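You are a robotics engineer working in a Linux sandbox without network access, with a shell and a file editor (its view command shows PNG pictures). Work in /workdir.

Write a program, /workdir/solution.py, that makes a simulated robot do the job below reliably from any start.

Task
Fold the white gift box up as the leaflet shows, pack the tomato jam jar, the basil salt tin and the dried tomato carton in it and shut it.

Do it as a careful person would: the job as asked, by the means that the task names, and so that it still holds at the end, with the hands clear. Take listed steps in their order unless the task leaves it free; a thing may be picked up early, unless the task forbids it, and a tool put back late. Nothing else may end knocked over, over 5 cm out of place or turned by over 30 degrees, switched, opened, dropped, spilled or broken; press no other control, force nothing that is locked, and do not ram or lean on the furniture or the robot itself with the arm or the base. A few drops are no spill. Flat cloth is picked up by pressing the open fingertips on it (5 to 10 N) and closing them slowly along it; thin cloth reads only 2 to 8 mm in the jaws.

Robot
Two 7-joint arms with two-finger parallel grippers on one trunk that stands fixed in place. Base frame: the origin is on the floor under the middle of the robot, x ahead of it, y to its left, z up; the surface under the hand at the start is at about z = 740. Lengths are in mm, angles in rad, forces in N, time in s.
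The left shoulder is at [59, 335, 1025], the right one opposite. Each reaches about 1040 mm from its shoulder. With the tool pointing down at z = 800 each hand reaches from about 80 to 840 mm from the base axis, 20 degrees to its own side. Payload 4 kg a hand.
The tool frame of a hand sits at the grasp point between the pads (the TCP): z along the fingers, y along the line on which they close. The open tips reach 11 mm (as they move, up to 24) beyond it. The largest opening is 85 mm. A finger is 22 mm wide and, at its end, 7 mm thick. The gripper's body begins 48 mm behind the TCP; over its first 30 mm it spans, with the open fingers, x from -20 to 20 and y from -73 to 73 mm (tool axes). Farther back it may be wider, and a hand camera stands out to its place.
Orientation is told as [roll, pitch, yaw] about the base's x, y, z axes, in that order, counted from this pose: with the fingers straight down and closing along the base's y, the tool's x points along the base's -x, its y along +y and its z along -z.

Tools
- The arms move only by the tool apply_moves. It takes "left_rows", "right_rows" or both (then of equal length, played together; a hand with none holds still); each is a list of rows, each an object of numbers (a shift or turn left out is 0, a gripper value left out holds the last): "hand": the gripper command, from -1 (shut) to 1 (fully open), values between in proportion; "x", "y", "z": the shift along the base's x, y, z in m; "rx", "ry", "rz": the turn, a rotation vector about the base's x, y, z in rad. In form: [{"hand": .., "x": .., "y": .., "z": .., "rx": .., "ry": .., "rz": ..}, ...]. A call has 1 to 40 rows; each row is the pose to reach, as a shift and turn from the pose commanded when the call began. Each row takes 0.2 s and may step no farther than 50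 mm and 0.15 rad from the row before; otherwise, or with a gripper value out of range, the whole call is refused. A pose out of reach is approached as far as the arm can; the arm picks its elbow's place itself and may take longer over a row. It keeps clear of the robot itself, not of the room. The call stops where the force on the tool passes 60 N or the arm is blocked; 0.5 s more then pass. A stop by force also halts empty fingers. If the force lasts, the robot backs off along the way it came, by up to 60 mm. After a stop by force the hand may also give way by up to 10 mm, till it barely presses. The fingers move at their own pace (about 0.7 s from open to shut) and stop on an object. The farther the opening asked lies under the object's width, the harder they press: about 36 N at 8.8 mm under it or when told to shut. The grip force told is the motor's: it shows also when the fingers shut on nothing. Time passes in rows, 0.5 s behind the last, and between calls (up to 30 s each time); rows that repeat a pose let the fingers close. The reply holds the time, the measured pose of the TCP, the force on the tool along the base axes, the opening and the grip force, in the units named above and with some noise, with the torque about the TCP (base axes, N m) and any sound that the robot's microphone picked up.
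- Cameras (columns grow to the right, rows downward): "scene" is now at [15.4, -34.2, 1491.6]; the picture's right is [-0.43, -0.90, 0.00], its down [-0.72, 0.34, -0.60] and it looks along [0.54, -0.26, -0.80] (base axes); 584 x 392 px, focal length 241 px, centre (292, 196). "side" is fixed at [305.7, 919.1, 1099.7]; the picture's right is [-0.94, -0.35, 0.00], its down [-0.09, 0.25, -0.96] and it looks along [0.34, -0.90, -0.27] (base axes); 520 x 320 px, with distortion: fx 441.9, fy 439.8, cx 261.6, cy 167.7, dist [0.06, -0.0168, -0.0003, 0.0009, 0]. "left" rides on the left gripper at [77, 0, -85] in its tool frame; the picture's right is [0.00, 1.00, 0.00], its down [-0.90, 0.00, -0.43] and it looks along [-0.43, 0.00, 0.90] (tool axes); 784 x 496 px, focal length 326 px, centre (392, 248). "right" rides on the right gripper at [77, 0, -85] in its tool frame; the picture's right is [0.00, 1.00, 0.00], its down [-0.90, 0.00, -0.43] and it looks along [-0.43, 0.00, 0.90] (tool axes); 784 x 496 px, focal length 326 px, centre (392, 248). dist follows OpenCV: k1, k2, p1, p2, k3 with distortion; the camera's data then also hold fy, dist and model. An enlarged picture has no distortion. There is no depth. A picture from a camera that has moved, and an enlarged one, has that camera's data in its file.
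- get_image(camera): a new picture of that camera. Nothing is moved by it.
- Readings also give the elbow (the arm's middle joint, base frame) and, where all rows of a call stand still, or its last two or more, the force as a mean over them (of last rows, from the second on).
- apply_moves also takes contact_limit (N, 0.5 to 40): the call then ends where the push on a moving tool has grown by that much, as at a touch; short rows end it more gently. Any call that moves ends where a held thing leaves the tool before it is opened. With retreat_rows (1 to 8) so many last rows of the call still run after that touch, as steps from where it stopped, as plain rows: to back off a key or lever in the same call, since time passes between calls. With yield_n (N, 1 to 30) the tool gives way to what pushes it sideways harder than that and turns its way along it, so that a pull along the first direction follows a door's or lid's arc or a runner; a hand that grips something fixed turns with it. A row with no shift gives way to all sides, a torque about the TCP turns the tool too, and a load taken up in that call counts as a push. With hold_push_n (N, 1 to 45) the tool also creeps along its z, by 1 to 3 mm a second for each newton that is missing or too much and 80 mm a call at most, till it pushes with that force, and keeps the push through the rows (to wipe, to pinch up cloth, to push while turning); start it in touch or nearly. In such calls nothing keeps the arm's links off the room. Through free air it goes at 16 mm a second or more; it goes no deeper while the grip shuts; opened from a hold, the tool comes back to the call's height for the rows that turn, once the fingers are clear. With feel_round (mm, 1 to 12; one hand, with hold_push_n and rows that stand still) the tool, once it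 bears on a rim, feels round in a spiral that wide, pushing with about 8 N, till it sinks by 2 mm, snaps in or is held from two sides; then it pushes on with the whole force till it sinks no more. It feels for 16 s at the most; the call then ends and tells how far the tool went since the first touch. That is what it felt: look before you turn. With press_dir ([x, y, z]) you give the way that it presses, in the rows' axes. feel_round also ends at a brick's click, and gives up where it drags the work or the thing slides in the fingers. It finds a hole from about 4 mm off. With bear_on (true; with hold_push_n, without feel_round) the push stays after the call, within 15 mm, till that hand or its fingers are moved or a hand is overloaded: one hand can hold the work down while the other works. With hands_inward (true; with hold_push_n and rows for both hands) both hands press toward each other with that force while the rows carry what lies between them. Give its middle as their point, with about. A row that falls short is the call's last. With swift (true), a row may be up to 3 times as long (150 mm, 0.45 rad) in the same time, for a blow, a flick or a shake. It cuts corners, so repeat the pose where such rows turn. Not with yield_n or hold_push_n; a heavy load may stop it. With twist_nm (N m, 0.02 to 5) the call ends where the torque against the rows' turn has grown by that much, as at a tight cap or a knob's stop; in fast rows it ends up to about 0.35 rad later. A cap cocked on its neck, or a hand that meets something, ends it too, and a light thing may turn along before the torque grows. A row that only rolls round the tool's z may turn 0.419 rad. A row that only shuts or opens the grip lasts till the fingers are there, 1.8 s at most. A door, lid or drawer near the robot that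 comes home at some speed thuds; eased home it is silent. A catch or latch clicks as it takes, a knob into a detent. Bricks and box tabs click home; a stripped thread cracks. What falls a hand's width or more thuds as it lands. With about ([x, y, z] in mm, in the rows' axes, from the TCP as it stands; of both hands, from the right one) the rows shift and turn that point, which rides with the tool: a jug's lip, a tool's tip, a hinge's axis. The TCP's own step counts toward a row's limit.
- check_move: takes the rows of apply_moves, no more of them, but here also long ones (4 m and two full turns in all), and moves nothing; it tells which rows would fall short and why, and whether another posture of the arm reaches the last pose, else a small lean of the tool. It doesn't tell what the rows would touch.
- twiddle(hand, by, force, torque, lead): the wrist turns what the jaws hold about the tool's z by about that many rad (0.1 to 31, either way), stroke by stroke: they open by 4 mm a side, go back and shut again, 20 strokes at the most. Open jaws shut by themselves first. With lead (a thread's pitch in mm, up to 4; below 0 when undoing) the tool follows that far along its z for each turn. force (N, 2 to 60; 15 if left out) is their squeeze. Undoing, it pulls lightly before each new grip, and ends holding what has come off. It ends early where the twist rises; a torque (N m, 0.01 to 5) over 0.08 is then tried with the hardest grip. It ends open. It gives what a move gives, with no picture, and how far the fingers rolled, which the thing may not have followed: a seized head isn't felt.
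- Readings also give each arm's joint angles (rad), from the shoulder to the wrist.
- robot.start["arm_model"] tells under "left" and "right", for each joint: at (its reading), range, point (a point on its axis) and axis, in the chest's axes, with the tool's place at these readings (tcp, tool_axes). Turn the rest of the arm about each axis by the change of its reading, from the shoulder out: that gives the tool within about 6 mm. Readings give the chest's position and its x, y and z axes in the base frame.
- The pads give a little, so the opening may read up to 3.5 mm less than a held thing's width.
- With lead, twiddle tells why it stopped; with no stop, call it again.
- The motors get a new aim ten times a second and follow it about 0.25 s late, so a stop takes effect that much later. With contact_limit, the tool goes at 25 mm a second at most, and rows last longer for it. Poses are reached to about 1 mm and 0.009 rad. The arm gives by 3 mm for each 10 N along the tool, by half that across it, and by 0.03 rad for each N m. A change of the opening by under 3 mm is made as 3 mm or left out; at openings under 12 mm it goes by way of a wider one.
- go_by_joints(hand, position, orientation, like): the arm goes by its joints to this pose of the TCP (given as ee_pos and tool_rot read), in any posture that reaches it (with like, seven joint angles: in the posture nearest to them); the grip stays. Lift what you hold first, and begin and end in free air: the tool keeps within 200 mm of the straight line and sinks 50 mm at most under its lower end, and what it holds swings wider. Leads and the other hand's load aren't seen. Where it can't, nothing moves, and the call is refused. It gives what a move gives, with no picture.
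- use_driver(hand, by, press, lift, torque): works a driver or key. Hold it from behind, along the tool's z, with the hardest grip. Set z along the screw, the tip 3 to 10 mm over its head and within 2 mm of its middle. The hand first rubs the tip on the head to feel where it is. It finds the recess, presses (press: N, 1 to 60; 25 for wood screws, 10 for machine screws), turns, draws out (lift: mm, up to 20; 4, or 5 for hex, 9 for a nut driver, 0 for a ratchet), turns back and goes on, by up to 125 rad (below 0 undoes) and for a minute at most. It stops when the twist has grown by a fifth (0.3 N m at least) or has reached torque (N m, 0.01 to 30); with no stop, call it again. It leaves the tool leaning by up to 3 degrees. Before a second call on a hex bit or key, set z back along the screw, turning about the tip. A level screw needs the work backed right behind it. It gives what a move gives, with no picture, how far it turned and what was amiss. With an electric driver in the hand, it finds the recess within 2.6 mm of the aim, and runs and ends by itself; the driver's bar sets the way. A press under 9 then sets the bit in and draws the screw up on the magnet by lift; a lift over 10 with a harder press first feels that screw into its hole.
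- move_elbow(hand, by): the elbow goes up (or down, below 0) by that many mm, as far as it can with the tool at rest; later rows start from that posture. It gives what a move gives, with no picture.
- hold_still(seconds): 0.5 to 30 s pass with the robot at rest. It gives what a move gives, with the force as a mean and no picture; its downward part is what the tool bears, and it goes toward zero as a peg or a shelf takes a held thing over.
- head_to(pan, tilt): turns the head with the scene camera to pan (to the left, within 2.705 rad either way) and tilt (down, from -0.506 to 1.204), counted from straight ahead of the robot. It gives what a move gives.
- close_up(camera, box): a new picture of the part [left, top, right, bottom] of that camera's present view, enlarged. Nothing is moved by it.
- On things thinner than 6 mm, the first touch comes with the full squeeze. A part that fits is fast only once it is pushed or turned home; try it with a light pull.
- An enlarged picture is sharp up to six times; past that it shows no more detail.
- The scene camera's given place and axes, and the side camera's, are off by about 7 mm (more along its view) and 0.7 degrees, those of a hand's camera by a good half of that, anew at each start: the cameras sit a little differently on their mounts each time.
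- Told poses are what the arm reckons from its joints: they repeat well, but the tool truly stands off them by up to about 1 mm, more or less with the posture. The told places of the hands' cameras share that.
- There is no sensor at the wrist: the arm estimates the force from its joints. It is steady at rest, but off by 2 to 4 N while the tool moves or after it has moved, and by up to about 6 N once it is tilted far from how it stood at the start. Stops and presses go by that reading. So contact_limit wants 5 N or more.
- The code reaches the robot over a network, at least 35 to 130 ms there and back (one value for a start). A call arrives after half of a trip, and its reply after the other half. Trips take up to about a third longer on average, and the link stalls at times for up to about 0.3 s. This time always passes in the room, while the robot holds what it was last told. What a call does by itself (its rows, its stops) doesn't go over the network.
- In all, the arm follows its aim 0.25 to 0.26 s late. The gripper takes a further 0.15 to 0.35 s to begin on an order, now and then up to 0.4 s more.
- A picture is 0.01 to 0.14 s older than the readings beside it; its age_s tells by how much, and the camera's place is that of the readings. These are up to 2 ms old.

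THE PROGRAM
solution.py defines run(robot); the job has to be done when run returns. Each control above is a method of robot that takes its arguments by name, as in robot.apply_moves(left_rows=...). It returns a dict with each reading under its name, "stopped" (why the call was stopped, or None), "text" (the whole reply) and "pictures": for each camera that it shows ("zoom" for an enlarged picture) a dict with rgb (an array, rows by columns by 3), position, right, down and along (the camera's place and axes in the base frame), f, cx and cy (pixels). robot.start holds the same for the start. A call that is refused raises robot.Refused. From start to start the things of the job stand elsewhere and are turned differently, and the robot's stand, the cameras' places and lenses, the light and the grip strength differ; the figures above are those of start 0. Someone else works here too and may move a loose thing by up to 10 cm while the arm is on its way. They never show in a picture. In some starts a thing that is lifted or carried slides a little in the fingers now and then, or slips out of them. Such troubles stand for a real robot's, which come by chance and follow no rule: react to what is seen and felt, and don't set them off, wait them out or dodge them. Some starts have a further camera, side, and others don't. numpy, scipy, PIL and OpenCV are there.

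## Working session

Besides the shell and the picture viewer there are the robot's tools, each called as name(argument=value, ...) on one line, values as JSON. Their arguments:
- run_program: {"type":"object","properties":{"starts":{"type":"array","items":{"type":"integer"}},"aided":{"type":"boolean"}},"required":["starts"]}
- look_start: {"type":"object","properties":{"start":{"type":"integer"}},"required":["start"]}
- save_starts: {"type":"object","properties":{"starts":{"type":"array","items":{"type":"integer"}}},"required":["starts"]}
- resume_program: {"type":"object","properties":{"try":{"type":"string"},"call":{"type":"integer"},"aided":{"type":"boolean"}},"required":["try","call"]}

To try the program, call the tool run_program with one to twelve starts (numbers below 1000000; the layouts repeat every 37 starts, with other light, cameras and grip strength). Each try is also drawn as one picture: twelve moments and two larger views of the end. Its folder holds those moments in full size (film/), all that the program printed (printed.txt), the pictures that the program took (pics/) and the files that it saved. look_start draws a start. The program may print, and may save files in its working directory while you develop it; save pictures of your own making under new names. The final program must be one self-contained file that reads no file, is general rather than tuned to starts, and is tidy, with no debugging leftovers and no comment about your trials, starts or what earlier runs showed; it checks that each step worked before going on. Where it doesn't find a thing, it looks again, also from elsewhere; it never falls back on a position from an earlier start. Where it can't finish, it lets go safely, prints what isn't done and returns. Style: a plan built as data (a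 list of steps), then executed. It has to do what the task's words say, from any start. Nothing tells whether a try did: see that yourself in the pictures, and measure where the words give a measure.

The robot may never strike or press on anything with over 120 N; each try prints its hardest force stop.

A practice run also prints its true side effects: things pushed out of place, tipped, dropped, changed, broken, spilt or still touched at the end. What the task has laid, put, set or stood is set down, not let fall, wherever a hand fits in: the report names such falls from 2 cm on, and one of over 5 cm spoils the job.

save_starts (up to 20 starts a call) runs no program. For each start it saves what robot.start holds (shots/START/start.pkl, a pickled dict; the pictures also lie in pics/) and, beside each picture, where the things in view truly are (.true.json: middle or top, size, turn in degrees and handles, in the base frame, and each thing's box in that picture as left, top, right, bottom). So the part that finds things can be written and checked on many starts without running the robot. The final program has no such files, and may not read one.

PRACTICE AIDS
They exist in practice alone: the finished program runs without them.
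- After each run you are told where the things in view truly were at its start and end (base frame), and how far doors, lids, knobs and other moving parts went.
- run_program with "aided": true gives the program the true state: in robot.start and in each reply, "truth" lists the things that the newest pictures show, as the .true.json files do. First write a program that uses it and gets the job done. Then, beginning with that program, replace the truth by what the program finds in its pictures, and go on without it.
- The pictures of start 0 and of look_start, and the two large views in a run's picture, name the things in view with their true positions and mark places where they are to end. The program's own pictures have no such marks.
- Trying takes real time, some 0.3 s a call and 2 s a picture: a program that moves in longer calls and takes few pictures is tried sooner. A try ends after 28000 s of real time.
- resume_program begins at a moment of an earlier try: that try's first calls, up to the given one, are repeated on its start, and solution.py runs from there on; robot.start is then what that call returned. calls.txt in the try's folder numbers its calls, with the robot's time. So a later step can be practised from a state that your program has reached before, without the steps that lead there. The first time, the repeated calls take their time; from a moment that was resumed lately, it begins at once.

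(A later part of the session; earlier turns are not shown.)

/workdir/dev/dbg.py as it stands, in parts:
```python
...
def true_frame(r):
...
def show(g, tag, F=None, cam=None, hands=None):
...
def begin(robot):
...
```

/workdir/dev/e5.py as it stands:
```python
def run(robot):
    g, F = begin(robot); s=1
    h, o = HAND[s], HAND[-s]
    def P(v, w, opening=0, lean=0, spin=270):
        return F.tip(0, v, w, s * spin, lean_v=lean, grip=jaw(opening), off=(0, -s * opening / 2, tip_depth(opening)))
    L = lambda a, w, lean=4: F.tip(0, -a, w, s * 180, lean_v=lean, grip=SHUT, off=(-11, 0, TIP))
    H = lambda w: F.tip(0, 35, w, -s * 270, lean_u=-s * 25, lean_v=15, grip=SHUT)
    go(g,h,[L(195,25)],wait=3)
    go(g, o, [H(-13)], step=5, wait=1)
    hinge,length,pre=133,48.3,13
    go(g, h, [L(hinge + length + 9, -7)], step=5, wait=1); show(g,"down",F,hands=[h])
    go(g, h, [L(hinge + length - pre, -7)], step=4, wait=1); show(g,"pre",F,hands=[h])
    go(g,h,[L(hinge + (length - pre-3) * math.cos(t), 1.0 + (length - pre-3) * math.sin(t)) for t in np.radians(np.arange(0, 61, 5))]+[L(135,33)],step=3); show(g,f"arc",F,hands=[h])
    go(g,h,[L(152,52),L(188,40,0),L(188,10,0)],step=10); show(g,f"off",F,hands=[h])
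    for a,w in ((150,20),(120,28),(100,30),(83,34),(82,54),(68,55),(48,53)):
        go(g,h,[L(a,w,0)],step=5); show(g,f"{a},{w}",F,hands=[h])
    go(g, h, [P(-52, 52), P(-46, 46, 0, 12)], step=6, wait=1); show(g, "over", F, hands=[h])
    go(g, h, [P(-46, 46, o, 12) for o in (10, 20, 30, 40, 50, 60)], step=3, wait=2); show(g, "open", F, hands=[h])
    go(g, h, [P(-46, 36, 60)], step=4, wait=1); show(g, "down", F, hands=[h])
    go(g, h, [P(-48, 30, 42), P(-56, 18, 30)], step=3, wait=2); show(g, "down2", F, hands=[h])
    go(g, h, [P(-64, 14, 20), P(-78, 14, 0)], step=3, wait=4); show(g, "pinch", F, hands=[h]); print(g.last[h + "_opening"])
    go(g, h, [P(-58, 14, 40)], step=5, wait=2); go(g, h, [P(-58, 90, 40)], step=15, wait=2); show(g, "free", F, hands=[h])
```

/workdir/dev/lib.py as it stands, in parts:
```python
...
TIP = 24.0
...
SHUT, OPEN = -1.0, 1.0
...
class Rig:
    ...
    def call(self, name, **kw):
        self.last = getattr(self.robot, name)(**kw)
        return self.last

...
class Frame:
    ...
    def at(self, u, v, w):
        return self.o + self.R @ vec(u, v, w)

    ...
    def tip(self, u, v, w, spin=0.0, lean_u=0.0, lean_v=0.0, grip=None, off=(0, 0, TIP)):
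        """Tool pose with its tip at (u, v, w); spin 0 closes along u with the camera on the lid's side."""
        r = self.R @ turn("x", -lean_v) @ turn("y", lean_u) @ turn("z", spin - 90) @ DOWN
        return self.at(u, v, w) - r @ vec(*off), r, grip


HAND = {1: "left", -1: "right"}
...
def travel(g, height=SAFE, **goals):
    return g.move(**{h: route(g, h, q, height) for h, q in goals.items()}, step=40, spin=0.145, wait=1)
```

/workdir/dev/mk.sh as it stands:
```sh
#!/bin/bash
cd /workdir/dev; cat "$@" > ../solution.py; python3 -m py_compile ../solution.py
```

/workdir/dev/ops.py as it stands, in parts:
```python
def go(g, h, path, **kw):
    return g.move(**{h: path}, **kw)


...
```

resume_program(try="runs/024_start4", call=34, aided=true)

```text
start 4: the program ran to its end; ended at 157 s after 21 calls; force stops 0; side effects: gift is still touched; picture: runs/028_start4/film.png
truly, at the start (base frame, mm): white gift box middle [597.0, 168.0, 741.0], turned 64.0 degrees; tomato jam jar middle [598.0, -97.0, 759.0], turned 9.0 degrees; white gift box inside top [596.0, 168.0, 743.0], turned 64.0 degrees; basil salt tin middle [475.0, -203.0, 753.0], turned -123.0 degrees; dried tomato carton middle [805.0, -182.0, 753.0], turned 0.0 degrees; white gift box back wall middle [502.0, 214.0, 741.0], turned to -0.0 degrees (shut 90.0, open 0.0); white gift box lid middle [412.0, 257.0, 741.0], turned to 0.0 degrees (shut 90.0, open 0.0); white gift box right back ear middle [551.0, 313.0, 741.0], turned to 0.0 degrees (shut 90.0, open 0.0); white gift box right lid wing middle [452.0, 349.0, 741.0], turned to 0.0 degrees (shut 90.0, open 0.0); white gift box left lid wing middle [365.0, 168.0, 741.0], turned to 0.0 degrees (shut 90.0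, open 0.0); white gift box left back ear middle [455.0, 114.0, 741.0], turned to 0.0 degrees (shut 90.0, open 0.0); white gift box lid flap middle [325.0, 299.0, 741.0], turned to 0.0 degrees (shut 90.0, open 0.0); white gift box right side middle [645.0, 267.0, 741.0], turned to 0.0 degrees (shut 90.0, open 0.0); white gift box left side middle [549.0, 68.0, 741.0], turned to 0.0 degrees (shut 90.0, open 0.0); white gift box front wall middle [693.0, 122.0, 741.0], turned to -0.0 degrees (shut 90.0, open 0.0); white gift box right front ear middle [742.0, 221.0, 741.0], turned to -0.0 degrees (shut 90.0, open 0.0)
truly, at the end (base frame, mm): white gift box middle [494.0, 186.0, 741.0], turned 81.0 degrees; tomato jam jar middle [598.0, -97.0, 759.0], turned 9.0 degrees; white gift box inside top [492.0, 186.0, 743.0], turned 81.0 degrees; basil salt tin middle [475.0, -203.0, 753.0], turned -123.0 degrees; dried tomato carton middle [805.0, -182.0, 753.0], turned 0.0 degrees; white gift box back wall middle [389.0, 202.0, 742.0], turned to 0.0 degrees (shut 90.0, open 0.0); white gift box left side middle [480.0, 95.0, 765.0], turned to 78.1 degrees (shut 90.0, open 0.0); white gift box left front ear middle [561.0, 112.0, 771.0], turned to 91.4 degrees (shut 90.0, open 0.0); white gift box inner wall middle [634.0, 164.0, 769.0], turned to 69.2 degrees (shut 90.0, open 0.0); white gift box right front ear middle [581.0, 234.0, 770.0], turned to 89.1 degrees (shut 90.0, open 0.0); white gift box right side middle [507.0, 275.0, 765.0], turned to 81.5 degrees (shut 90.0, open 0.0); white gift box left back ear middle [376.0, 100.0, 763.0], turned to -24.2 degrees (shut 90.0, open 0.0); white gift box front wall middle [598.0, 170.0, 743.0], turned to 4.4 degrees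 (shut 90.0, open 0.0); white gift box wall top middle [625.0, 166.0, 746.0], turned to 2.7 degrees (shut 90.0, open 0.0); white gift box right back ear middle [411.0, 306.0, 763.0], turned to -35.7 degrees (shut 90.0, open 0.0); white gift box lid middle [290.0, 217.0, 742.0], turned to -0.0 degrees (shut 90.0, open 0.0)
truly, parts that move: white gift box back wall turns from 90 (shut) to 0 (open) degrees: -0 at the start, -0 to -0 on the way, 0 at the end; white gift box lid turns from 90 (shut) to 0 (open) degrees: 0 at the start, -0.1 to 0 on the way, -0 at the end; white gift box right back ear turns from 90 (shut) to 0 (open) degrees: 0 at the start, -35.9 to 0 on the way, -35.7 at the end; white gift box right lid wing turns from 90 (shut) to 0 (open) degrees: 0 at the start, 0 to 0 on the way, 0 at the end; white gift box left lid wing turns from 90 (shut) to 0 (open) degrees: 0 at the start, 0 to 0 on the way, 0 at the end; white gift box left back ear turns from 90 (shut) to 0 (open) degrees: 0 at the start, -24.2 to 0 on the way, -24.2 at the end; white gift box lid flap turns from 90 (shut) to 0 (open) degrees: 0 at the start, 0 to 0 on the way, 0 at the end; white gift box right side turns from 90 (shut) to 0 (open) degrees: 0 at the start, 0 to 81.5 on the way, 81.5 at the end
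[down] t=118.6 Ltip=[-0.1,-202.0,0.9] e=7.1 f=[1,2,10] box=[496.0,181.0,741.0],82.0,0 LS=78 RS=82 LFE=92 RFE=89 LBE=-24 RBE=-36
[pre] t=120.6 Ltip=[1.4,-190.4,1.1] e=12.8 f=[-1,-17,1] box=[492.0,184.0,741.0],82.0,0 
[arc] t=125.2 Ltip=[0.7,-147.2,35.8] e=2.4 f=[-1,-3,1] box=[492.0,185.0,741.0],82.0,0 FW=7 WT=14 IW=68
[off] t=127.8 Ltip=[-0.2,-198.3,10.2] e=0.7 f=[-1,0,0] box=[492.0,185.0,741.0],82.0,0 FW=0 WT=2 IW=31
[150,20] t=130.0 Ltip=[-0.2,-161.1,21.7] e=1.7 f=[-2,-2,0] box=[492.0,185.0,741.0],82.0,0 FW=3 WT=10 IW=57
[120,28] t=131.9 Ltip=[0.5,-135.4,31.5] e=5.4 f=[0,-7,1] box=[492.0,185.0,741.0],81.0,0 FW=16 WT=16 IW=87
[100,30] t=133.5 Ltip=[-0.5,-111.3,31.0] e=1.1 f=[-1,-4,2] box=[492.0,185.0,741.0],81.0,0 FW=9 WT=12 IW=129
[83,34] t=134.9 Ltip=[-0.7,-93.6,35.4] e=1.6 f=[-1,-1,2] box=[492.0,185.0,741.0],81.0,0 FW=4 WT=9
[82,54] t=136.5 Ltip=[-0.9,-92.5,54.1] e=1.0 f=[-1,-1,0] box=[492.0,185.0,741.0],81.0,0 WT=3 IW=69
[68,55] t=137.6 Ltip=[-0.0,-78.4,55.9] e=1.1 f=[0,-1,0] box=[492.0,185.0,741.0],81.0,0 
[48,53] t=139.2 Ltip=[-0.8,-58.8,53.6] e=1.0 f=[0,0,0] box=[493.0,185.0,741.0],81.0,0 
[over] t=143.4 Ltip=[-0.1,-45.0,47.0] e=1.4 f=[1,-1,1] box=[493.0,186.0,741.0],81.0,0 
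[open] t=146.8 Ltip=[-0.4,-75.5,47.8] e=1.3 f=[0,-1,0] box=[493.0,186.0,741.0],81.0,0 
[down] t=148.6 Ltip=[-0.4,-74.9,31.7] e=1.5 f=[0,1,1] box=[493.0,186.0,741.0],81.0,0 
[down2] t=150.9 Ltip=[-0.9,-70.4,18.0] e=1.3 f=[0,0,1] box=[493.0,186.0,741.0],81.0,0 
[pinch] t=153.1 Ltip=[-0.2,-77.6,14.4] e=0.7 f=[-1,0,1] box=[493.0,186.0,741.0],81.0,0 
0.0
[free] t=156.5 Ltip=[-0.0,-77.7,88.8] e=0.7 f=[-1,-1,0] box=[494.0,186.0,741.0],81.0,0
```

```bash
cd /workdir/dev; python3 - <<'E'
s=open('e5.py').read()
a=s.index("    for a,w in"); b=s.index("    go(g, h, [P(-46, 46, o, 12)")
s=s[:a]+'''    go(g,h,[L(150,18,0),L(128,21,0)],step=5); show(g,"push",F,hands=[h])
    for t0 in (25,50,75,100):
        go(g,h,[L(81.5+49*math.cos(t),1.5+49*math.sin(t),0) for t in np.radians(np.arange(t0+5,t0+26,5))],step=5); show(g,f"{t0+25}",F,hands=[h])
    go(g, h, [P(-56, 42), P(-50, 42, 0, 12)], step=6, wait=1); show(g, "over", F, hands=[h])
'''+s[b:].replace("P(-46, 46, o, 12)","P(-50, 42, o, 12)").replace("P(-46, 36, 60)","P(-48, 34, 60)")
open('e5.py','w').write(s)
E
./mk.sh lib.py dbg.py ops.py e5.py
```

```text
(no output)
```

resume_program(try="runs/024_start4", call=34, aided=true)

```text
start 4: the program ran to its end; ended at 156 s after 19 calls; force stops 0; side effects: gift is still touched; picture: runs/029_start4/film.png
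truly, at the start (base frame, mm): white gift box middle [597.0, 168.0, 741.0], turned 64.0 degrees; tomato jam jar middle [598.0, -97.0, 759.0], turned 9.0 degrees; white gift box inside top [596.0, 168.0, 743.0], turned 64.0 degrees; basil salt tin middle [475.0, -203.0, 753.0], turned -123.0 degrees; dried tomato carton middle [805.0, -182.0, 753.0], turned 0.0 degrees; white gift box back wall middle [502.0, 214.0, 741.0], turned to -0.0 degrees (shut 90.0, open 0.0); white gift box lid middle [412.0, 257.0, 741.0], turned to 0.0 degrees (shut 90.0, open 0.0); white gift box right back ear middle [551.0, 313.0, 741.0], turned to 0.0 degrees (shut 90.0, open 0.0); white gift box right lid wing middle [452.0, 349.0, 741.0], turned to 0.0 degrees (shut 90.0, open 0.0); white gift box left lid wing middle [365.0, 168.0, 741.0], turned to 0.0 degrees (shut 90.0, open 0.0); white gift box left back ear middle [455.0, 114.0, 741.0], turned to 0.0 degrees (shut 90.0, open 0.0); white gift box lid flap middle [325.0, 299.0, 741.0], turned to 0.0 degrees (shut 90.0, open 0.0); white gift box right side middle [645.0, 267.0, 741.0], turned to 0.0 degrees (shut 90.0, open 0.0); white gift box left side middle [549.0, 68.0, 741.0], turned to 0.0 degrees (shut 90.0, open 0.0); white gift box front wall middle [693.0, 122.0, 741.0], turned to -0.0 degrees (shut 90.0, open 0.0); white gift box right front ear middle [742.0, 221.0, 741.0], turned to -0.0 degrees (shut 90.0, open 0.0)
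truly, at the end (base frame, mm): white gift box middle [493.0, 186.0, 741.0], turned 81.0 degrees; tomato jam jar middle [598.0, -97.0, 759.0], turned 9.0 degrees; white gift box inside top [491.0, 186.0, 743.0], turned 81.0 degrees; basil salt tin middle [475.0, -203.0, 753.0], turned -123.0 degrees; dried tomato carton middle [805.0, -182.0, 753.0], turned 0.0 degrees; white gift box inner wall middle [599.0, 169.0, 807.0], turned to 50.9 degrees (shut 90.0, open 0.0); white gift box back wall middle [388.0, 202.0, 742.0], turned to 0.0 degrees (shut 90.0, open 0.0); white gift box wall top middle [605.0, 168.0, 782.0], turned to 7.3 degrees (shut 90.0, open 0.0); white gift box left side middle [479.0, 95.0, 765.0], turned to 78.7 degrees (shut 90.0, open 0.0); white gift box front wall middle [588.0, 171.0, 760.0], turned to 51.3 degrees (shut 90.0, open 0.0); white gift box left front ear middle [561.0, 112.0, 771.0], turned to 88.8 degrees (shut 90.0, open 0.0); white gift box right front ear middle [580.0, 234.0, 770.0], turned to 89.2 degrees (shut 90.0, open 0.0); white gift box right side middle [506.0, 275.0, 765.0], turned to 81.4 degrees (shut 90.0, open 0.0); white gift box left back ear middle [376.0, 100.0, 763.0], turned to -24.2 degrees (shut 90.0, open 0.0); white gift box right back ear middle [410.0, 305.0, 763.0], turned to -35.5 degrees (shut 90.0, open 0.0); white gift box lid middle [289.0, 217.0, 742.0], turned to -0.0 degrees (shut 90.0, open 0.0)
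truly, parts that move: white gift box back wall turns from 90 (shut) to 0 (open) degrees: -0 at the start, -0 to -0 on the way, 0 at the end; white gift box lid turns from 90 (shut) to 0 (open) degrees: 0 at the start, -0.1 to 0 on the way, -0 at the end; white gift box right back ear turns from 90 (shut) to 0 (open) degrees: 0 at the start, -35.9 to 0 on the way, -35.5 at the end; white gift box right lid wing turns from 90 (shut) to 0 (open) degrees: 0 at the start, 0 to 0 on the way, 0 at the end; white gift box left lid wing turns from 90 (shut) to 0 (open) degrees: 0 at the start, 0 to 0 on the way, 0 at the end; white gift box left back ear turns from 90 (shut) to 0 (open) degrees: 0 at the start, -24.2 to 0 on the way, -24.2 at the end; white gift box lid flap turns from 90 (shut) to 0 (open) degrees: 0 at the start, 0 to 0 on the way, 0 at the end; white gift box right side turns from 90 (shut) to 0 (open) degrees: 0 at the start, 0 to 81.5 on the way, 81.4 at the end
[down] t=118.6 Ltip=[-0.1,-202.0,0.9] e=7.1 f=[1,2,10] box=[496.0,181.0,741.0],82.0,0 LS=78 RS=82 LFE=92 RFE=89 LBE=-24 RBE=-36
[pre] t=120.6 Ltip=[1.4,-190.4,1.1] e=12.8 f=[-1,-17,1] box=[492.0,184.0,741.0],82.0,0 
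[arc] t=125.2 Ltip=[0.7,-147.2,35.8] e=2.4 f=[-1,-3,1] box=[492.0,185.0,741.0],82.0,0 FW=7 WT=14 IW=68
[off] t=127.8 Ltip=[-0.2,-198.3,10.2] e=0.7 f=[-1,0,0] box=[492.0,185.0,741.0],82.0,0 FW=0 WT=2 IW=31
[push] t=131.0 Ltip=[0.3,-143.6,25.1] e=5.9 f=[-1,-8,1] box=[492.0,185.0,741.0],81.0,0 FW=12 WT=13 IW=67
[50] t=132.7 Ltip=[0.5,-128.9,44.9] e=7.4 f=[-2,-8,5] box=[492.0,185.0,741.0],81.0,0 FW=35 WT=14
[75] t=134.3 Ltip=[0.4,-109.6,56.1] e=8.4 f=[0,-7,7] box=[492.0,185.0,741.0],81.0,0 FW=57 IW=70
[100] t=135.9 Ltip=[0.5,-86.2,57.2] e=7.7 f=[0,-2,9] box=[492.0,185.0,741.0],81.0,0 LFE=95 FW=80 IW=83
[125] t=137.5 Ltip=[0.5,-73.7,57.0] e=17.6 f=[1,-9,20] box=[492.0,185.0,741.0],81.0,0 LFE=98 RFE=103 FW=92 WT=17 IW=73
[over] t=141.5 Ltip=[-1.1,-59.7,56.1] e=16.6 f=[-2,-10,18] box=[492.0,185.0,741.0],81.0,0 LS=79 LFE=103 RFE=108 WT=20 IW=71
[open] t=145.3 Ltip=[-1.0,-78.7,45.8] e=3.4 f=[-1,0,5] box=[492.0,185.0,741.0],81.0,0 LFE=88 RFE=89 FW=82 WT=16 IW=82
[down] t=146.9 Ltip=[-0.7,-75.5,32.4] e=4.4 f=[-1,3,7] box=[492.0,186.0,741.0],81.0,0 FW=78 IW=87
[down2] t=150.0 Ltip=[-0.4,-72.4,22.9] e=5.6 f=[0,-3,9] box=[493.0,186.0,741.0],81.0,0 LFE=89 FW=84 WT=13 IW=88
[pinch] t=152.2 Ltip=[-0.3,-75.3,19.1] e=5.8 f=[0,4,9] box=[493.0,186.0,741.0],81.0,0 LFE=88 FW=81 IW=89
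40.8
[free] t=156.0 Ltip=[0.0,-77.4,88.9] e=0.9 f=[-2,0,0] box=[493.0,186.0,741.0],81.0,0 LFE=89 FW=51 WT=7 IW=51
```

```bash
cd /workdir/dev; python3 - <<'E'
s=open('e5.py').read()
a=s.index("    for t0 in")
s=s[:a]+'''    F = Frame(*F.at(0, 2.5, 0)[:2], F.yaw)
    go(g,h,[L(81.5+49*math.cos(t),1.5+49*math.sin(t),0) for t in np.radians(np.arange(30,106,5))],step=5); show(g,"up",F,hands=[h])
    go(g, h, [P(-66, 50), P(-58, 48, 0, 10)], step=6, wait=1); show(g, "over", F, hands=[h])
    go(g, h, [P(-58, 48, o, 10) for o in (10, 20, 30, 40)], step=3, wait=2); show(g, "open", F, hands=[h])
    go(g, h, [P(-58, 38, 40)], step=3, wait=1); show(g, "down", F, hands=[h])
    go(g, h, [P(-58, 34, 28)], step=3, wait=2); show(g, "down2", F, hands=[h])
    go(g, h, [P(-62, 26, 23)], step=3, wait=2); show(g, "down3", F, hands=[h])
    go(g, h, [P(-68, 18, 17)], step=3, wait=2); show(g, "down4", F, hands=[h])
    go(g, h, [P(-78, 16, 0)], step=3, wait=4); show(g, "pinch", F, hands=[h]); print(g.last[h + "_opening"])
    go(g, h, [P(-58, 16, 40)], step=5, wait=2); go(g, h, [P(-58, 90, 40)], step=15, wait=2); show(g, "free", F, hands=[h])
'''
open('e5.py','w').write(s)
E
./mk.sh lib.py dbg.py ops.py e5.py
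```

```text
(no output)
```

resume_program(try="runs/024_start4", call=34, aided=true)

```text
start 4: the program ran to its end; ended at 154 s after 18 calls; force stops 0; side effects: gift is still touched; picture: runs/030_start4/film.png
truly, at the start (base frame, mm): white gift box middle [597.0, 168.0, 741.0], turned 64.0 degrees; tomato jam jar middle [598.0, -97.0, 759.0], turned 9.0 degrees; white gift box inside top [596.0, 168.0, 743.0], turned 64.0 degrees; basil salt tin middle [475.0, -203.0, 753.0], turned -123.0 degrees; dried tomato carton middle [805.0, -182.0, 753.0], turned 0.0 degrees; white gift box back wall middle [502.0, 214.0, 741.0], turned to -0.0 degrees (shut 90.0, open 0.0); white gift box lid middle [412.0, 257.0, 741.0], turned to 0.0 degrees (shut 90.0, open 0.0); white gift box right back ear middle [551.0, 313.0, 741.0], turned to 0.0 degrees (shut 90.0, open 0.0); white gift box right lid wing middle [452.0, 349.0, 741.0], turned to 0.0 degrees (shut 90.0, open 0.0); white gift box left lid wing middle [365.0, 168.0, 741.0], turned to 0.0 degrees (shut 90.0, open 0.0); white gift box left back ear middle [455.0, 114.0, 741.0], turned to 0.0 degrees (shut 90.0, open 0.0); white gift box lid flap middle [325.0, 299.0, 741.0], turned to 0.0 degrees (shut 90.0, open 0.0); white gift box right side middle [645.0, 267.0, 741.0], turned to 0.0 degrees (shut 90.0, open 0.0); white gift box left side middle [549.0, 68.0, 741.0], turned to 0.0 degrees (shut 90.0, open 0.0); white gift box front wall middle [693.0, 122.0, 741.0], turned to -0.0 degrees (shut 90.0, open 0.0); white gift box right front ear middle [742.0, 221.0, 741.0], turned to -0.0 degrees (shut 90.0, open 0.0)
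truly, at the end (base frame, mm): white gift box middle [493.0, 186.0, 741.0], turned 81.0 degrees; tomato jam jar middle [598.0, -97.0, 759.0], turned 9.0 degrees; white gift box inside top [491.0, 186.0, 743.0], turned 81.0 degrees; basil salt tin middle [475.0, -203.0, 753.0], turned -123.0 degrees; dried tomato carton middle [805.0, -182.0, 753.0], turned 0.0 degrees; white gift box inner wall middle [601.0, 169.0, 807.0], turned to 51.5 degrees (shut 90.0, open 0.0); white gift box back wall middle [388.0, 202.0, 742.0], turned to 0.0 degrees (shut 90.0, open 0.0); white gift box wall top middle [606.0, 168.0, 781.0], turned to 4.0 degrees (shut 90.0, open 0.0); white gift box left side middle [479.0, 95.0, 765.0], turned to 78.7 degrees (shut 90.0, open 0.0); white gift box front wall middle [589.0, 171.0, 760.0], turned to 50.1 degrees (shut 90.0, open 0.0); white gift box left front ear middle [561.0, 112.0, 771.0], turned to 89.8 degrees (shut 90.0, open 0.0); white gift box right front ear middle [580.0, 234.0, 770.0], turned to 89.2 degrees (shut 90.0, open 0.0); white gift box right side middle [506.0, 275.0, 765.0], turned to 81.4 degrees (shut 90.0, open 0.0); white gift box left back ear middle [376.0, 100.0, 763.0], turned to -24.2 degrees (shut 90.0, open 0.0); white gift box right back ear middle [410.0, 305.0, 763.0], turned to -35.4 degrees (shut 90.0, open 0.0); white gift box lid middle [289.0, 217.0, 742.0], turned to -0.0 degrees (shut 90.0, open 0.0)
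truly, parts that move: white gift box back wall turns from 90 (shut) to 0 (open) degrees: -0 at the start, -0 to -0 on the way, 0 at the end; white gift box lid turns from 90 (shut) to 0 (open) degrees: 0 at the start, -0.1 to 0 on the way, -0 at the end; white gift box right back ear turns from 90 (shut) to 0 (open) degrees: 0 at the start, -35.9 to 0 on the way, -35.4 at the end; white gift box right lid wing turns from 90 (shut) to 0 (open) degrees: 0 at the start, 0 to 0 on the way, 0 at the end; white gift box left lid wing turns from 90 (shut) to 0 (open) degrees: 0 at the start, 0 to 0 on the way, 0 at the end; white gift box left back ear turns from 90 (shut) to 0 (open) degrees: 0 at the start, -24.2 to 0 on the way, -24.2 at the end; white gift box lid flap turns from 90 (shut) to 0 (open) degrees: 0 at the start, 0 to 0 on the way, 0 at the end; white gift box right side turns from 90 (shut) to 0 (open) degrees: 0 at the start, 0 to 81.5 on the way, 81.4 at the end
[down] t=118.6 Ltip=[-0.1,-202.0,0.9] e=7.1 f=[1,2,10] box=[496.0,181.0,741.0],82.0,0 LS=78 RS=82 LFE=92 RFE=89 LBE=-24 RBE=-36
[pre] t=120.6 Ltip=[1.4,-190.4,1.1] e=12.8 f=[-1,-17,1] box=[492.0,184.0,741.0],82.0,0 
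[arc] t=125.2 Ltip=[0.7,-147.2,35.8] e=2.4 f=[-1,-3,1] box=[492.0,185.0,741.0],82.0,0 FW=7 WT=14 IW=68
[off] t=127.8 Ltip=[-0.2,-198.3,10.2] e=0.7 f=[-1,0,0] box=[492.0,185.0,741.0],82.0,0 FW=0 WT=2 IW=31
[push] t=131.0 Ltip=[0.3,-143.6,25.1] e=5.9 f=[-1,-8,1] box=[492.0,185.0,741.0],81.0,0 FW=12 WT=13 IW=67
[up] t=134.9 Ltip=[0.7,-81.5,57.3] e=8.6 f=[0,-1,12] box=[492.0,185.0,741.0],81.0,0 LFE=92 FW=87 WT=14 IW=78
[over] t=139.1 Ltip=[0.1,-62.7,56.2] e=9.2 f=[1,-6,11] box=[492.0,185.0,741.0],81.0,0 LFE=94 RFE=97 FW=91 IW=77
[open] t=141.7 Ltip=[-0.1,-77.0,52.7] e=3.1 f=[-2,0,3] box=[492.0,185.0,741.0],81.0,0 LFE=92 RFE=89 FW=82 WT=12 IW=79
[down] t=144.0 Ltip=[0.2,-78.2,41.2] e=5.0 f=[0,-1,7] box=[492.0,185.0,741.0],81.0,0 LS=79 LFE=87 FW=75 IW=89
[down2] t=146.2 Ltip=[-0.0,-73.2,39.5] e=5.9 f=[-1,-2,9] box=[492.0,185.0,741.0],81.0,0 LFE=90 FW=88 WT=8 IW=86
[down3] t=147.8 Ltip=[-0.2,-76.4,34.4] e=8.8 f=[0,-3,12] box=[492.0,185.0,741.0],81.0,0 FW=86 IW=79
[down4] t=149.4 Ltip=[-0.3,-78.8,26.8] e=9.0 f=[0,-2,14] box=[492.0,186.0,741.0],81.0,0 FW=83 WT=10 IW=88
[pinch] t=151.0 Ltip=[-0.1,-80.2,25.0] e=9.2 f=[0,-1,11] box=[492.0,186.0,741.0],81.0,0 LFE=88 FW=81 IW=92
35.3
[free] t=154.1 Ltip=[0.3,-77.5,88.6] e=0.8 f=[-1,-2,0] box=[493.0,186.0,741.0],81.0,0 LFE=90 FW=50 WT=4 IW=52
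```

```bash
cd /workdir; ls runs/030_start4/film; python3 - <<'E'
from PIL import Image
import glob
fs=sorted(glob.glob('/workdir/runs/030_start4/film/*'))
print([Image.open(f).size for f in fs])
E
```

```text
00_106s.png
01_111s.png
02_111s.png
03_119s.png
04_125s.png
05_125s.png
06_135s.png
07_135s.png
08_144s.png
09_152s.png
10_152s.png
11_154s.png
[(640, 400), (640, 400), (640, 400), (640, 400), (640, 400), (640, 400), (640, 400), (640, 400), (640, 400), (640, 400), (640, 400), (640, 400)]
```

View /workdir/runs/030_start4/film.png

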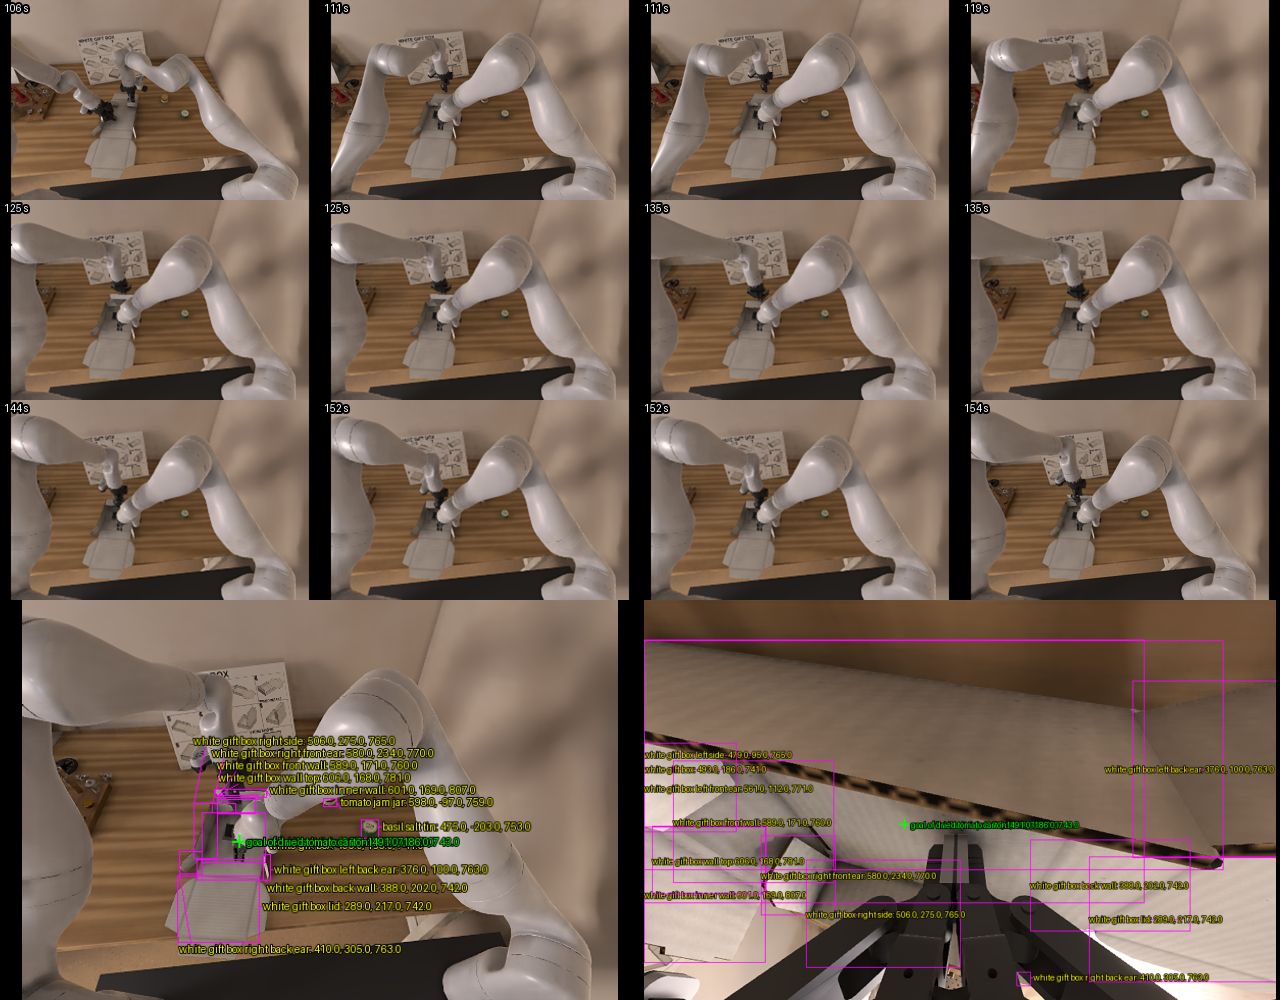

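```bash
cd /workdir/dev; tail -12 ../runs/030_start4/calls.txt | tr '\n' ';'; cp e5.py roll_exp.py; cat > e7.py <<'E'

def run(robot):
    robot.get_image(camera="left")
E
./mk.sh e7.py
```

```text
41 127.8 s apply_moves;42 131.0 s apply_moves;43 134.9 s apply_moves;44 139.1 s apply_moves;45 141.7 s apply_moves;46 144.0 s apply_moves;47 146.2 s apply_moves;48 147.8 s apply_moves;49 149.4 s apply_moves;50 151.0 s apply_moves;51 152.2 s apply_moves;52 154.1 s apply_moves;
```

resume_program(try="runs/030_start4", call=48)

```text
start 4: the program ran to its end; ended at 148 s after 1 calls; force stops 0; side effects: gift is still touched; gift front is still touched; gift roll is still touched; gift inner is still touched; picture: runs/031_start4/film.png
truly, at the start (base frame, mm): white gift box middle [597.0, 168.0, 741.0], turned 64.0 degrees; tomato jam jar middle [598.0, -97.0, 759.0], turned 9.0 degrees; white gift box inside top [596.0, 168.0, 743.0], turned 64.0 degrees; basil salt tin middle [475.0, -203.0, 753.0], turned -123.0 degrees; dried tomato carton middle [805.0, -182.0, 753.0], turned 0.0 degrees; white gift box back wall middle [502.0, 214.0, 741.0], turned to -0.0 degrees (shut 90.0, open 0.0); white gift box lid middle [412.0, 257.0, 741.0], turned to 0.0 degrees (shut 90.0, open 0.0); white gift box right back ear middle [551.0, 313.0, 741.0], turned to 0.0 degrees (shut 90.0, open 0.0); white gift box right lid wing middle [452.0, 349.0, 741.0], turned to 0.0 degrees (shut 90.0, open 0.0); white gift box left lid wing middle [365.0, 168.0, 741.0], turned to 0.0 degrees (shut 90.0, open 0.0); white gift box left back ear middle [455.0, 114.0, 741.0], turned to 0.0 degrees (shut 90.0, open 0.0); white gift box lid flap middle [325.0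, 299.0, 741.0], turned to 0.0 degrees (shut 90.0, open 0.0); white gift box right side middle [645.0, 267.0, 741.0], turned to 0.0 degrees (shut 90.0, open 0.0); white gift box left side middle [549.0, 68.0, 741.0], turned to 0.0 degrees (shut 90.0, open 0.0); white gift box front wall middle [693.0, 122.0, 741.0], turned to -0.0 degrees (shut 90.0, open 0.0); white gift box right front ear middle [742.0, 221.0, 741.0], turned to -0.0 degrees (shut 90.0, open 0.0)
truly, at the end (base frame, mm): white gift box middle [492.0, 185.0, 741.0], turned 81.0 degrees; tomato jam jar middle [598.0, -97.0, 759.0], turned 9.0 degrees; white gift box inside top [491.0, 186.0, 743.0], turned 81.0 degrees; basil salt tin middle [475.0, -203.0, 753.0], turned -123.0 degrees; dried tomato carton middle [805.0, -182.0, 753.0], turned 0.0 degrees; white gift box wall top middle [576.0, 173.0, 793.0], turned to 8.2 degrees (shut 90.0, open 0.0); white gift box inner wall middle [553.0, 176.0, 799.0], turned to 78.9 degrees (shut 90.0, open 0.0); white gift box front wall middle [575.0, 173.0, 766.0], turned to 86.0 degrees (shut 90.0, open 0.0); white gift box left front ear middle [560.0, 112.0, 771.0], turned to 90.5 degrees (shut 90.0, open 0.0); white gift box back wall middle [388.0, 201.0, 742.0], turned to 0.0 degrees (shut 90.0, open 0.0); white gift box right front ear middle [579.0, 234.0, 770.0], turned to 89.2 degrees (shut 90.0, open 0.0); white gift box left side middle [479.0, 95.0, 765.0], turned to 78.7 degrees (shut 90.0, open 0.0); white gift box right side middle [506.0, 275.0, 765.0], turned to 81.4 degrees (shut 90.0, open 0.0); white gift box left back ear middle [375.0, 100.0, 763.0], turned to -24.2 degrees (shut 90.0, open 0.0); white gift box right back ear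 middle [409.0, 305.0, 763.0], turned to -35.4 degrees (shut 90.0, open 0.0); white gift box lid middle [289.0, 217.0, 742.0], turned to -0.0 degrees (shut 90.0, open 0.0)
truly, parts that move: white gift box back wall turns from 90 (shut) to 0 (open) degrees: -0 at the start, -0 to -0 on the way, 0 at the end; white gift box lid turns from 90 (shut) to 0 (open) degrees: 0 at the start, -0.1 to 0 on the way, -0 at the end; white gift box right back ear turns from 90 (shut) to 0 (open) degrees: 0 at the start, -35.9 to 0 on the way, -35.4 at the end; white gift box right lid wing turns from 90 (shut) to 0 (open) degrees: 0 at the start, 0 to 0 on the way, 0 at the end; white gift box left lid wing turns from 90 (shut) to 0 (open) degrees: 0 at the start, 0 to 0 on the way, 0 at the end; white gift box left back ear turns from 90 (shut) to 0 (open) degrees: 0 at the start, -24.2 to 0 on the way, -24.2 at the end; white gift box lid flap turns from 90 (shut) to 0 (open) degrees: 0 at the start, 0 to 0 on the way, 0 at the end; white gift box right side turns from 90 (shut) to 0 (open) degrees: 0 at the start, 0 to 81.5 on the way, 81.4 at the end
```

```bash
cd /workdir; ls runs/031_start4/pics; python3 - <<'E'
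from PIL import Image
import numpy as np,glob
f=sorted(glob.glob('/workdir/runs/031_start4/pics/*left.png'))[-1]
im=np.array(Image.open(f).convert('RGB')); Image.fromarray((255*(im/255.)**0.6).astype(np.uint8)).save('/tmp/a.png')
E
```

```text
074_left.json
074_left.png
```

View /tmp/a.png

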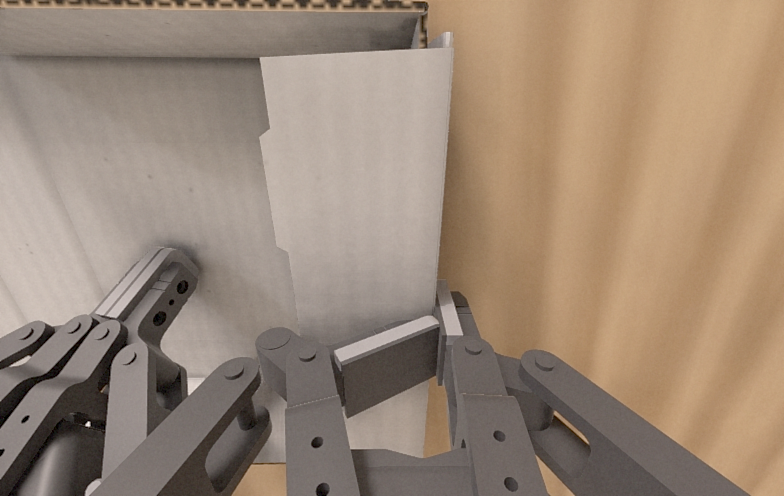

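```bash
cd /workdir/dev
cat > e5.py <<'E'

def run(robot):
    g, F = begin(robot); s=1
    h, o = HAND[s], HAND[-s]
    L = lambda a, w, lean=4: F.tip(0, -a, w, s * 180, lean_v=lean, grip=SHUT, off=(-11, 0, TIP))
    A = lambda v, w, lean=28: F.tip(0, v, w, -s * 180, lean_u=-s * 8, lean_v=lean, grip=SHUT, off=(11, 0, TIP))
    travel(g, **{h: L(195,25), o: A(25,25)})
    go(g, o, [A(25,-6)], step=6, wait=1)
    hinge,length,pre=133,48.3,13
    go(g, h, [L(hinge + length + 9, -7)], step=5, wait=1); show(g,"down",F)
    go(g, h, [L(hinge + length - pre, -7)], step=4, wait=1); show(g,"pre",F,hands=[h])
    go(g,h,[L(hinge + (length - pre-3) * math.cos(t), 1.0 + (length - pre-3) * math.sin(t)) for t in np.radians(np.arange(0, 61, 5))]+[L(135,33)],step=3); show(g,f"arc",F,hands=[h])
    go(g,h,[L(152,52),L(188,40,0),L(188,10,0)],step=10); show(g,f"off",F,hands=[h])
    go(g,h,[L(150,18,0),L(128,21,0)],step=5); show(g,"push",F,hands=[h])
    F = true_frame(g.last)
    go(g,h,[L(81.5+49*math.cos(math.radians(t)),1.5+49*math.sin(math.radians(t)),-max(0,t-50)*0.4) for t in np.arange(30,106,5)],step=5); show(g,"up",F,hands=[h])
    go(g,h,[L(60,46,-22)],step=4,wait=1); show(g,"ridge",F,hands=[h])
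    go(g,o,[A(25,30),A(0,80),A(-44,74)],step=12,wait=1); show(g,"above",F)
    for t in (0,20,40,60,80):
        go(g,o,[A(-77+30*math.cos(math.radians(t)),52-30*math.sin(math.radians(t)))],step=4); show(g,f"{t}",F)
    for v in (-76,-81,-86):
        go(g,o,[A(v,20)],step=3,wait=1); show(g,f"{v}",F)
    go(g,h,[L(60,34,-22)],step=4,wait=2); show(g,"press",F)
    g.call("get_image",camera=o)
    go(g,o,[A(-40,25),A(-10,90)],step=12,wait=1); show(g,"A off",F)
    go(g,h,[L(85,110,-22)],step=10,wait=2); show(g,"B off",F)
    g.call("get_image",camera=o)
E
./mk.sh lib.py dbg.py ops.py e5.py
```

```text
(no output)
```

resume_program(try="runs/024_start4", call=34, aided=true)

```text
start 4: the program ran to its end; ended at 164 s after 24 calls; force stops 2, the hardest at 63 N; side effects: none; picture: runs/032_start4/film.png
truly, at the start (base frame, mm): white gift box middle [597.0, 168.0, 741.0], turned 64.0 degrees; tomato jam jar middle [598.0, -97.0, 759.0], turned 9.0 degrees; white gift box inside top [596.0, 168.0, 743.0], turned 64.0 degrees; basil salt tin middle [475.0, -203.0, 753.0], turned -123.0 degrees; dried tomato carton middle [805.0, -182.0, 753.0], turned 0.0 degrees; white gift box back wall middle [502.0, 214.0, 741.0], turned to -0.0 degrees (shut 90.0, open 0.0); white gift box lid middle [412.0, 257.0, 741.0], turned to 0.0 degrees (shut 90.0, open 0.0); white gift box right back ear middle [551.0, 313.0, 741.0], turned to 0.0 degrees (shut 90.0, open 0.0); white gift box right lid wing middle [452.0, 349.0, 741.0], turned to 0.0 degrees (shut 90.0, open 0.0); white gift box left lid wing middle [365.0, 168.0, 741.0], turned to 0.0 degrees (shut 90.0, open 0.0); white gift box left back ear middle [455.0, 114.0, 741.0], turned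 to 0.0 degrees (shut 90.0, open 0.0); white gift box lid flap middle [325.0, 299.0, 741.0], turned to 0.0 degrees (shut 90.0, open 0.0); white gift box right side middle [645.0, 267.0, 741.0], turned to 0.0 degrees (shut 90.0, open 0.0); white gift box left side middle [549.0, 68.0, 741.0], turned to 0.0 degrees (shut 90.0, open 0.0); white gift box front wall middle [693.0, 122.0, 741.0], turned to -0.0 degrees (shut 90.0, open 0.0); white gift box right front ear middle [742.0, 221.0, 741.0], turned to -0.0 degrees (shut 90.0, open 0.0)
truly, at the end (base frame, mm): white gift box middle [541.0, 191.0, 742.0], turned 76.0 degrees; white gift box inside top [539.0, 192.0, 743.0], turned 76.0 degrees; basil salt tin middle [475.0, -203.0, 753.0], turned -123.0 degrees; dried tomato carton middle [805.0, -182.0, 753.0], turned 0.0 degrees; white gift box inner wall middle [635.0, 168.0, 806.0], turned to 52.0 degrees (shut 90.0, open 0.0); white gift box wall top middle [648.0, 164.0, 784.0], turned to 19.7 degrees (shut 90.0, open 0.0); white gift box back wall middle [439.0, 218.0, 741.0], turned to -0.0 degrees (shut 90.0, open 0.0); white gift box left side middle [518.0, 103.0, 765.0], turned to 78.7 degrees (shut 90.0, open 0.0); white gift box left back ear middle [416.0, 118.0, 763.0], turned to -24.7 degrees (shut 90.0, open 0.0); white gift box front wall middle [634.0, 168.0, 761.0], turned to 55.1 degrees (shut 90.0, open 0.0); white gift box left front ear middle [603.0, 111.0, 771.0], turned to 87.1 degrees (shut 90.0, open 0.0); white gift box right front ear middle [633.0, 230.0, 769.0], turned to 87.7 degrees (shut 90.0, open 0.0); white gift box right side middle [563.0, 278.0, 765.0], turned to 82.9 degrees (shut 90.0, open 0.0); white gift box right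 back ear middle [468.0, 316.0, 764.0], turned to -29.4 degrees (shut 90.0, open 0.0); white gift box lid middle [341.0, 243.0, 741.0], turned to 0.0 degrees (shut 90.0, open 0.0); white gift box left lid wing middle [313.0, 146.0, 742.0], turned to 0.0 degrees (shut 90.0, open 0.0)
truly, parts that move: white gift box back wall turns from 90 (shut) to 0 (open) degrees: -0 at the start, -0.6 to -0 on the way, -0 at the end; white gift box lid turns from 90 (shut) to 0 (open) degrees: 0 at the start, 0 to 0 on the way, 0 at the end; white gift box right back ear turns from 90 (shut) to 0 (open) degrees: 0 at the start, -35.9 to 0 on the way, -29.4 at the end; white gift box right lid wing turns from 90 (shut) to 0 (open) degrees: 0 at the start, 0 to 0 on the way, 0 at the end; white gift box left lid wing turns from 90 (shut) to 0 (open) degrees: 0 at the start, 0 to 0 on the way, 0 at the end; white gift box left back ear turns from 90 (shut) to 0 (open) degrees: 0 at the start, -25.2 to 0 on the way, -24.7 at the end; white gift box lid flap turns from 90 (shut) to 0 (open) degrees: 0 at the start, 0 to 0 on the way, 0 at the end; white gift box right side turns from 90 (shut) to 0 (open) degrees: 0 at the start, 0 to 85.8 on the way, 82.9 at the end
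ve] t=140.7 Ltip=[-2.8,-74.2,55.9] e=14.8 f=[-3,-3,20] Rtip=[1.3,-32.1,70.2] e=2.9 f=[2,4,3] box=[490.0,185.0,742.0],81.0,0 LS=76 RS=80 LFE=125 RFE=140 WT=18 IW=51
[0] t=142.5 Ltip=[-2.5,-73.9,55.8] e=14.6 f=[-2,-2,20] Rtip=[1.3,-32.6,60.0] e=13.9 f=[-4,10,18] box=[490.0,185.0,742.0],81.0,0 RFE=141 WT=20 IW=62
[20] t=143.6 Ltip=[-2.1,-74.6,55.5] e=14.5 f=[-2,-4,19] Rtip=[2.3,-33.4,58.1] e=22.3 f=[-10,15,31] box=[491.0,186.0,742.0],81.0,0 LS=77 RFE=143 RBE=-33 IW=64
[40] t=144.8 Ltip=[-1.6,-75.4,55.6] e=14.7 f=[-1,-6,18] Rtip=[3.2,-34.1,56.4] e=30.7 f=[-15,22,41] box=[492.0,187.0,742.0],81.0,0 LS=78 LFE=127 RFE=140 LBE=-25 RBE=-31 IW=67
[60] t=146.0 Ltip=[0.6,-78.4,56.0] e=16.3 f=[2,-11,16] Rtip=[6.3,-37.1,55.2] e=37.9 f=[-15,29,48] box=[495.0,190.0,741.0],80.0,0 LS=79 RFE=136 RBE=-30 IW=69
[80] t=146.9 Ltip=[1.6,-79.5,57.0] e=17.7 f=[0,0,4] Rtip=[6.4,-38.7,56.8] e=0.0 f=[0,3,6] box=[496.0,190.0,741.0],79.0,0 LFE=119 RFE=120 FW=94 IW=70 stops so far: 1, the hardest at 63 N stopped in row 2 (right hand): the force on the tool passed its limit at 63 N (the readings are from after the stop); the commanded pose is now the me
[-76] t=151.1 Ltip=[4.0,-86.2,60.0] e=24.3 f=[0,0,2] Rtip=[14.5,-53.7,54.9] e=0.0 f=[-1,4,6] box=[511.0,198.0,741.0],76.0,0 LS=81 RS=82 LFE=112 RFE=107 FW=92 WT=18 IW=75 stops so far: 2, the hardest at 63 N stopped in row 18 (right hand): the force on the tool passed its limit at 60 N (the readings are from after the stop) (hand on the other arm); the com
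[-81] t=155.0 Ltip=[6.1,-89.0,59.9] e=26.6 f=[0,-13,-1] Rtip=[16.6,-58.2,48.5] e=39.1 f=[-6,29,45] box=[515.0,200.0,741.0],76.0,0 LS=84 RS=84 RFE=110 WT=17 IW=84 stops so far: 2, the hardest at 63 N
[-86] t=156.2 Ltip=[6.8,-91.6,59.9] e=28.6 f=[1,-19,0] Rtip=[17.7,-61.6,46.9] e=38.9 f=[-5,34,42] box=[518.0,201.0,741.0],76.0,0 LS=85 RS=85 RFE=109 IW=86 stops so far: 2, the hardest at 63 N
[press] t=157.8 Ltip=[4.8,-89.6,54.9] e=32.0 f=[0,-7,12] Rtip=[-0.0,-73.0,8.0] e=8.1 f=[0,8,-2] box=[542.0,192.0,741.0],76.0,0 LS=84 RS=83 LFE=89 RFE=89 FW=77 WT=27 IW=83 stops so far: 2, the hardest at 63 N
[A off] t=160.7 Ltip=[4.3,-86.1,47.0] e=23.5 f=[-2,1,1] Rtip=[0.9,-0.6,82.1] e=2.9 f=[0,1,1] box=[541.0,191.0,741.0],76.0,0 LS=86 RS=86 LFE=88 FW=80 WT=31 IW=88 stops so far: 2, the hardest at 63 N
[B off] t=163.5 Ltip=[4.1,-111.2,122.7] e=23.3 f=[-2,0,0] Rtip=[1.0,-0.4,82.1] e=2.9 f=[0,1,1] box=[541.0,191.0,742.0],76.0,0 LS=79 RS=83 LFE=87 RFE=88 FW=55 WT=20 IW=52 stops so far: 2, the hardest at 63 N
```

```bash
cd /workdir; head -9 runs/032_start4/printed.txt | cut -c1-230; grep -o "stopped in row 2.*" runs/032_start4/printed.txt; ls runs/032_start4/pics; python3 - <<'E'
from PIL import Image
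import numpy as np,glob
f=sorted(glob.glob('/workdir/runs/032_start4/pics/*right.png'))[-2:]
im=np.hstack([np.array(Image.open(x).convert('RGB')) for x in f]); Image.fromarray((255*(im/255.)**0.7).astype(np.uint8)).save('/tmp/a.png')
E
```

```text
[down] t=119.3 Ltip=[-0.2,-202.0,0.8] e=7.0 f=[0,2,9] Rtip=[1.0,34.9,7.0] e=18.1 f=[-7,4,29] box=[495.0,180.0,741.0],82.0,0 LS=78 RS=82 LFE=92 RFE=89 LBE=-24 RBE=-36
[pre] t=121.2 Ltip=[0.8,-190.1,1.1] e=12.5 f=[-1,-14,2] box=[492.0,183.0,741.0],81.0,0 
[arc] t=125.8 Ltip=[-0.8,-145.6,32.4] e=1.7 f=[-1,-1,-1] box=[490.0,184.0,741.0],81.0,0 FW=7 WT=17 IW=65
[off] t=128.6 Ltip=[0.2,-198.6,10.7] e=0.9 f=[-1,-1,0] box=[490.0,184.0,741.0],81.0,0 FW=0 WT=5 IW=30
[push] t=131.7 Ltip=[-0.6,-142.2,23.8] e=4.0 f=[0,-7,1] box=[490.0,184.0,741.0],81.0,0 FW=10 WT=16 IW=64
[up] t=135.9 Ltip=[-2.8,-80.4,56.6] e=12.3 f=[-3,1,16] box=[490.0,184.0,741.0],81.0,0 RFE=91 FW=90 IW=54
[ridge] t=137.3 Ltip=[-3.0,-74.7,56.0] e=15.1 f=[-3,-4,20] box=[490.0,185.0,741.0],81.0,0 LFE=128 RFE=145 FW=96 IW=48
[above] t=140.7 Ltip=[-2.8,-74.2,55.9] e=14.8 f=[-3,-3,20] Rtip=[1.3,-32.1,70.2] e=2.9 f=[2,4,3] box=[490.0,185.0,742.0],81.0,0 LS=76 RS=80 LFE=125 RFE=140 WT=18 IW=51
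[0] t=142.5 Ltip=[-2.5,-73.9,55.8] e=14.6 f=[-2,-2,20] Rtip=[1.3,-32.6,60.0] e=13.9 f=[-4,10,18] box=[490.0,185.0,742.0],81.0,0 RFE=141 WT=20 IW=62
stopped in row 2 (right hand): the force on the tool passed its limit at 63 N (the readings are from after the stop); the commanded pose is now the me
055_scene.json
055_scene.png
080_right.json
080_right.png
084_right.json
084_right.png
```

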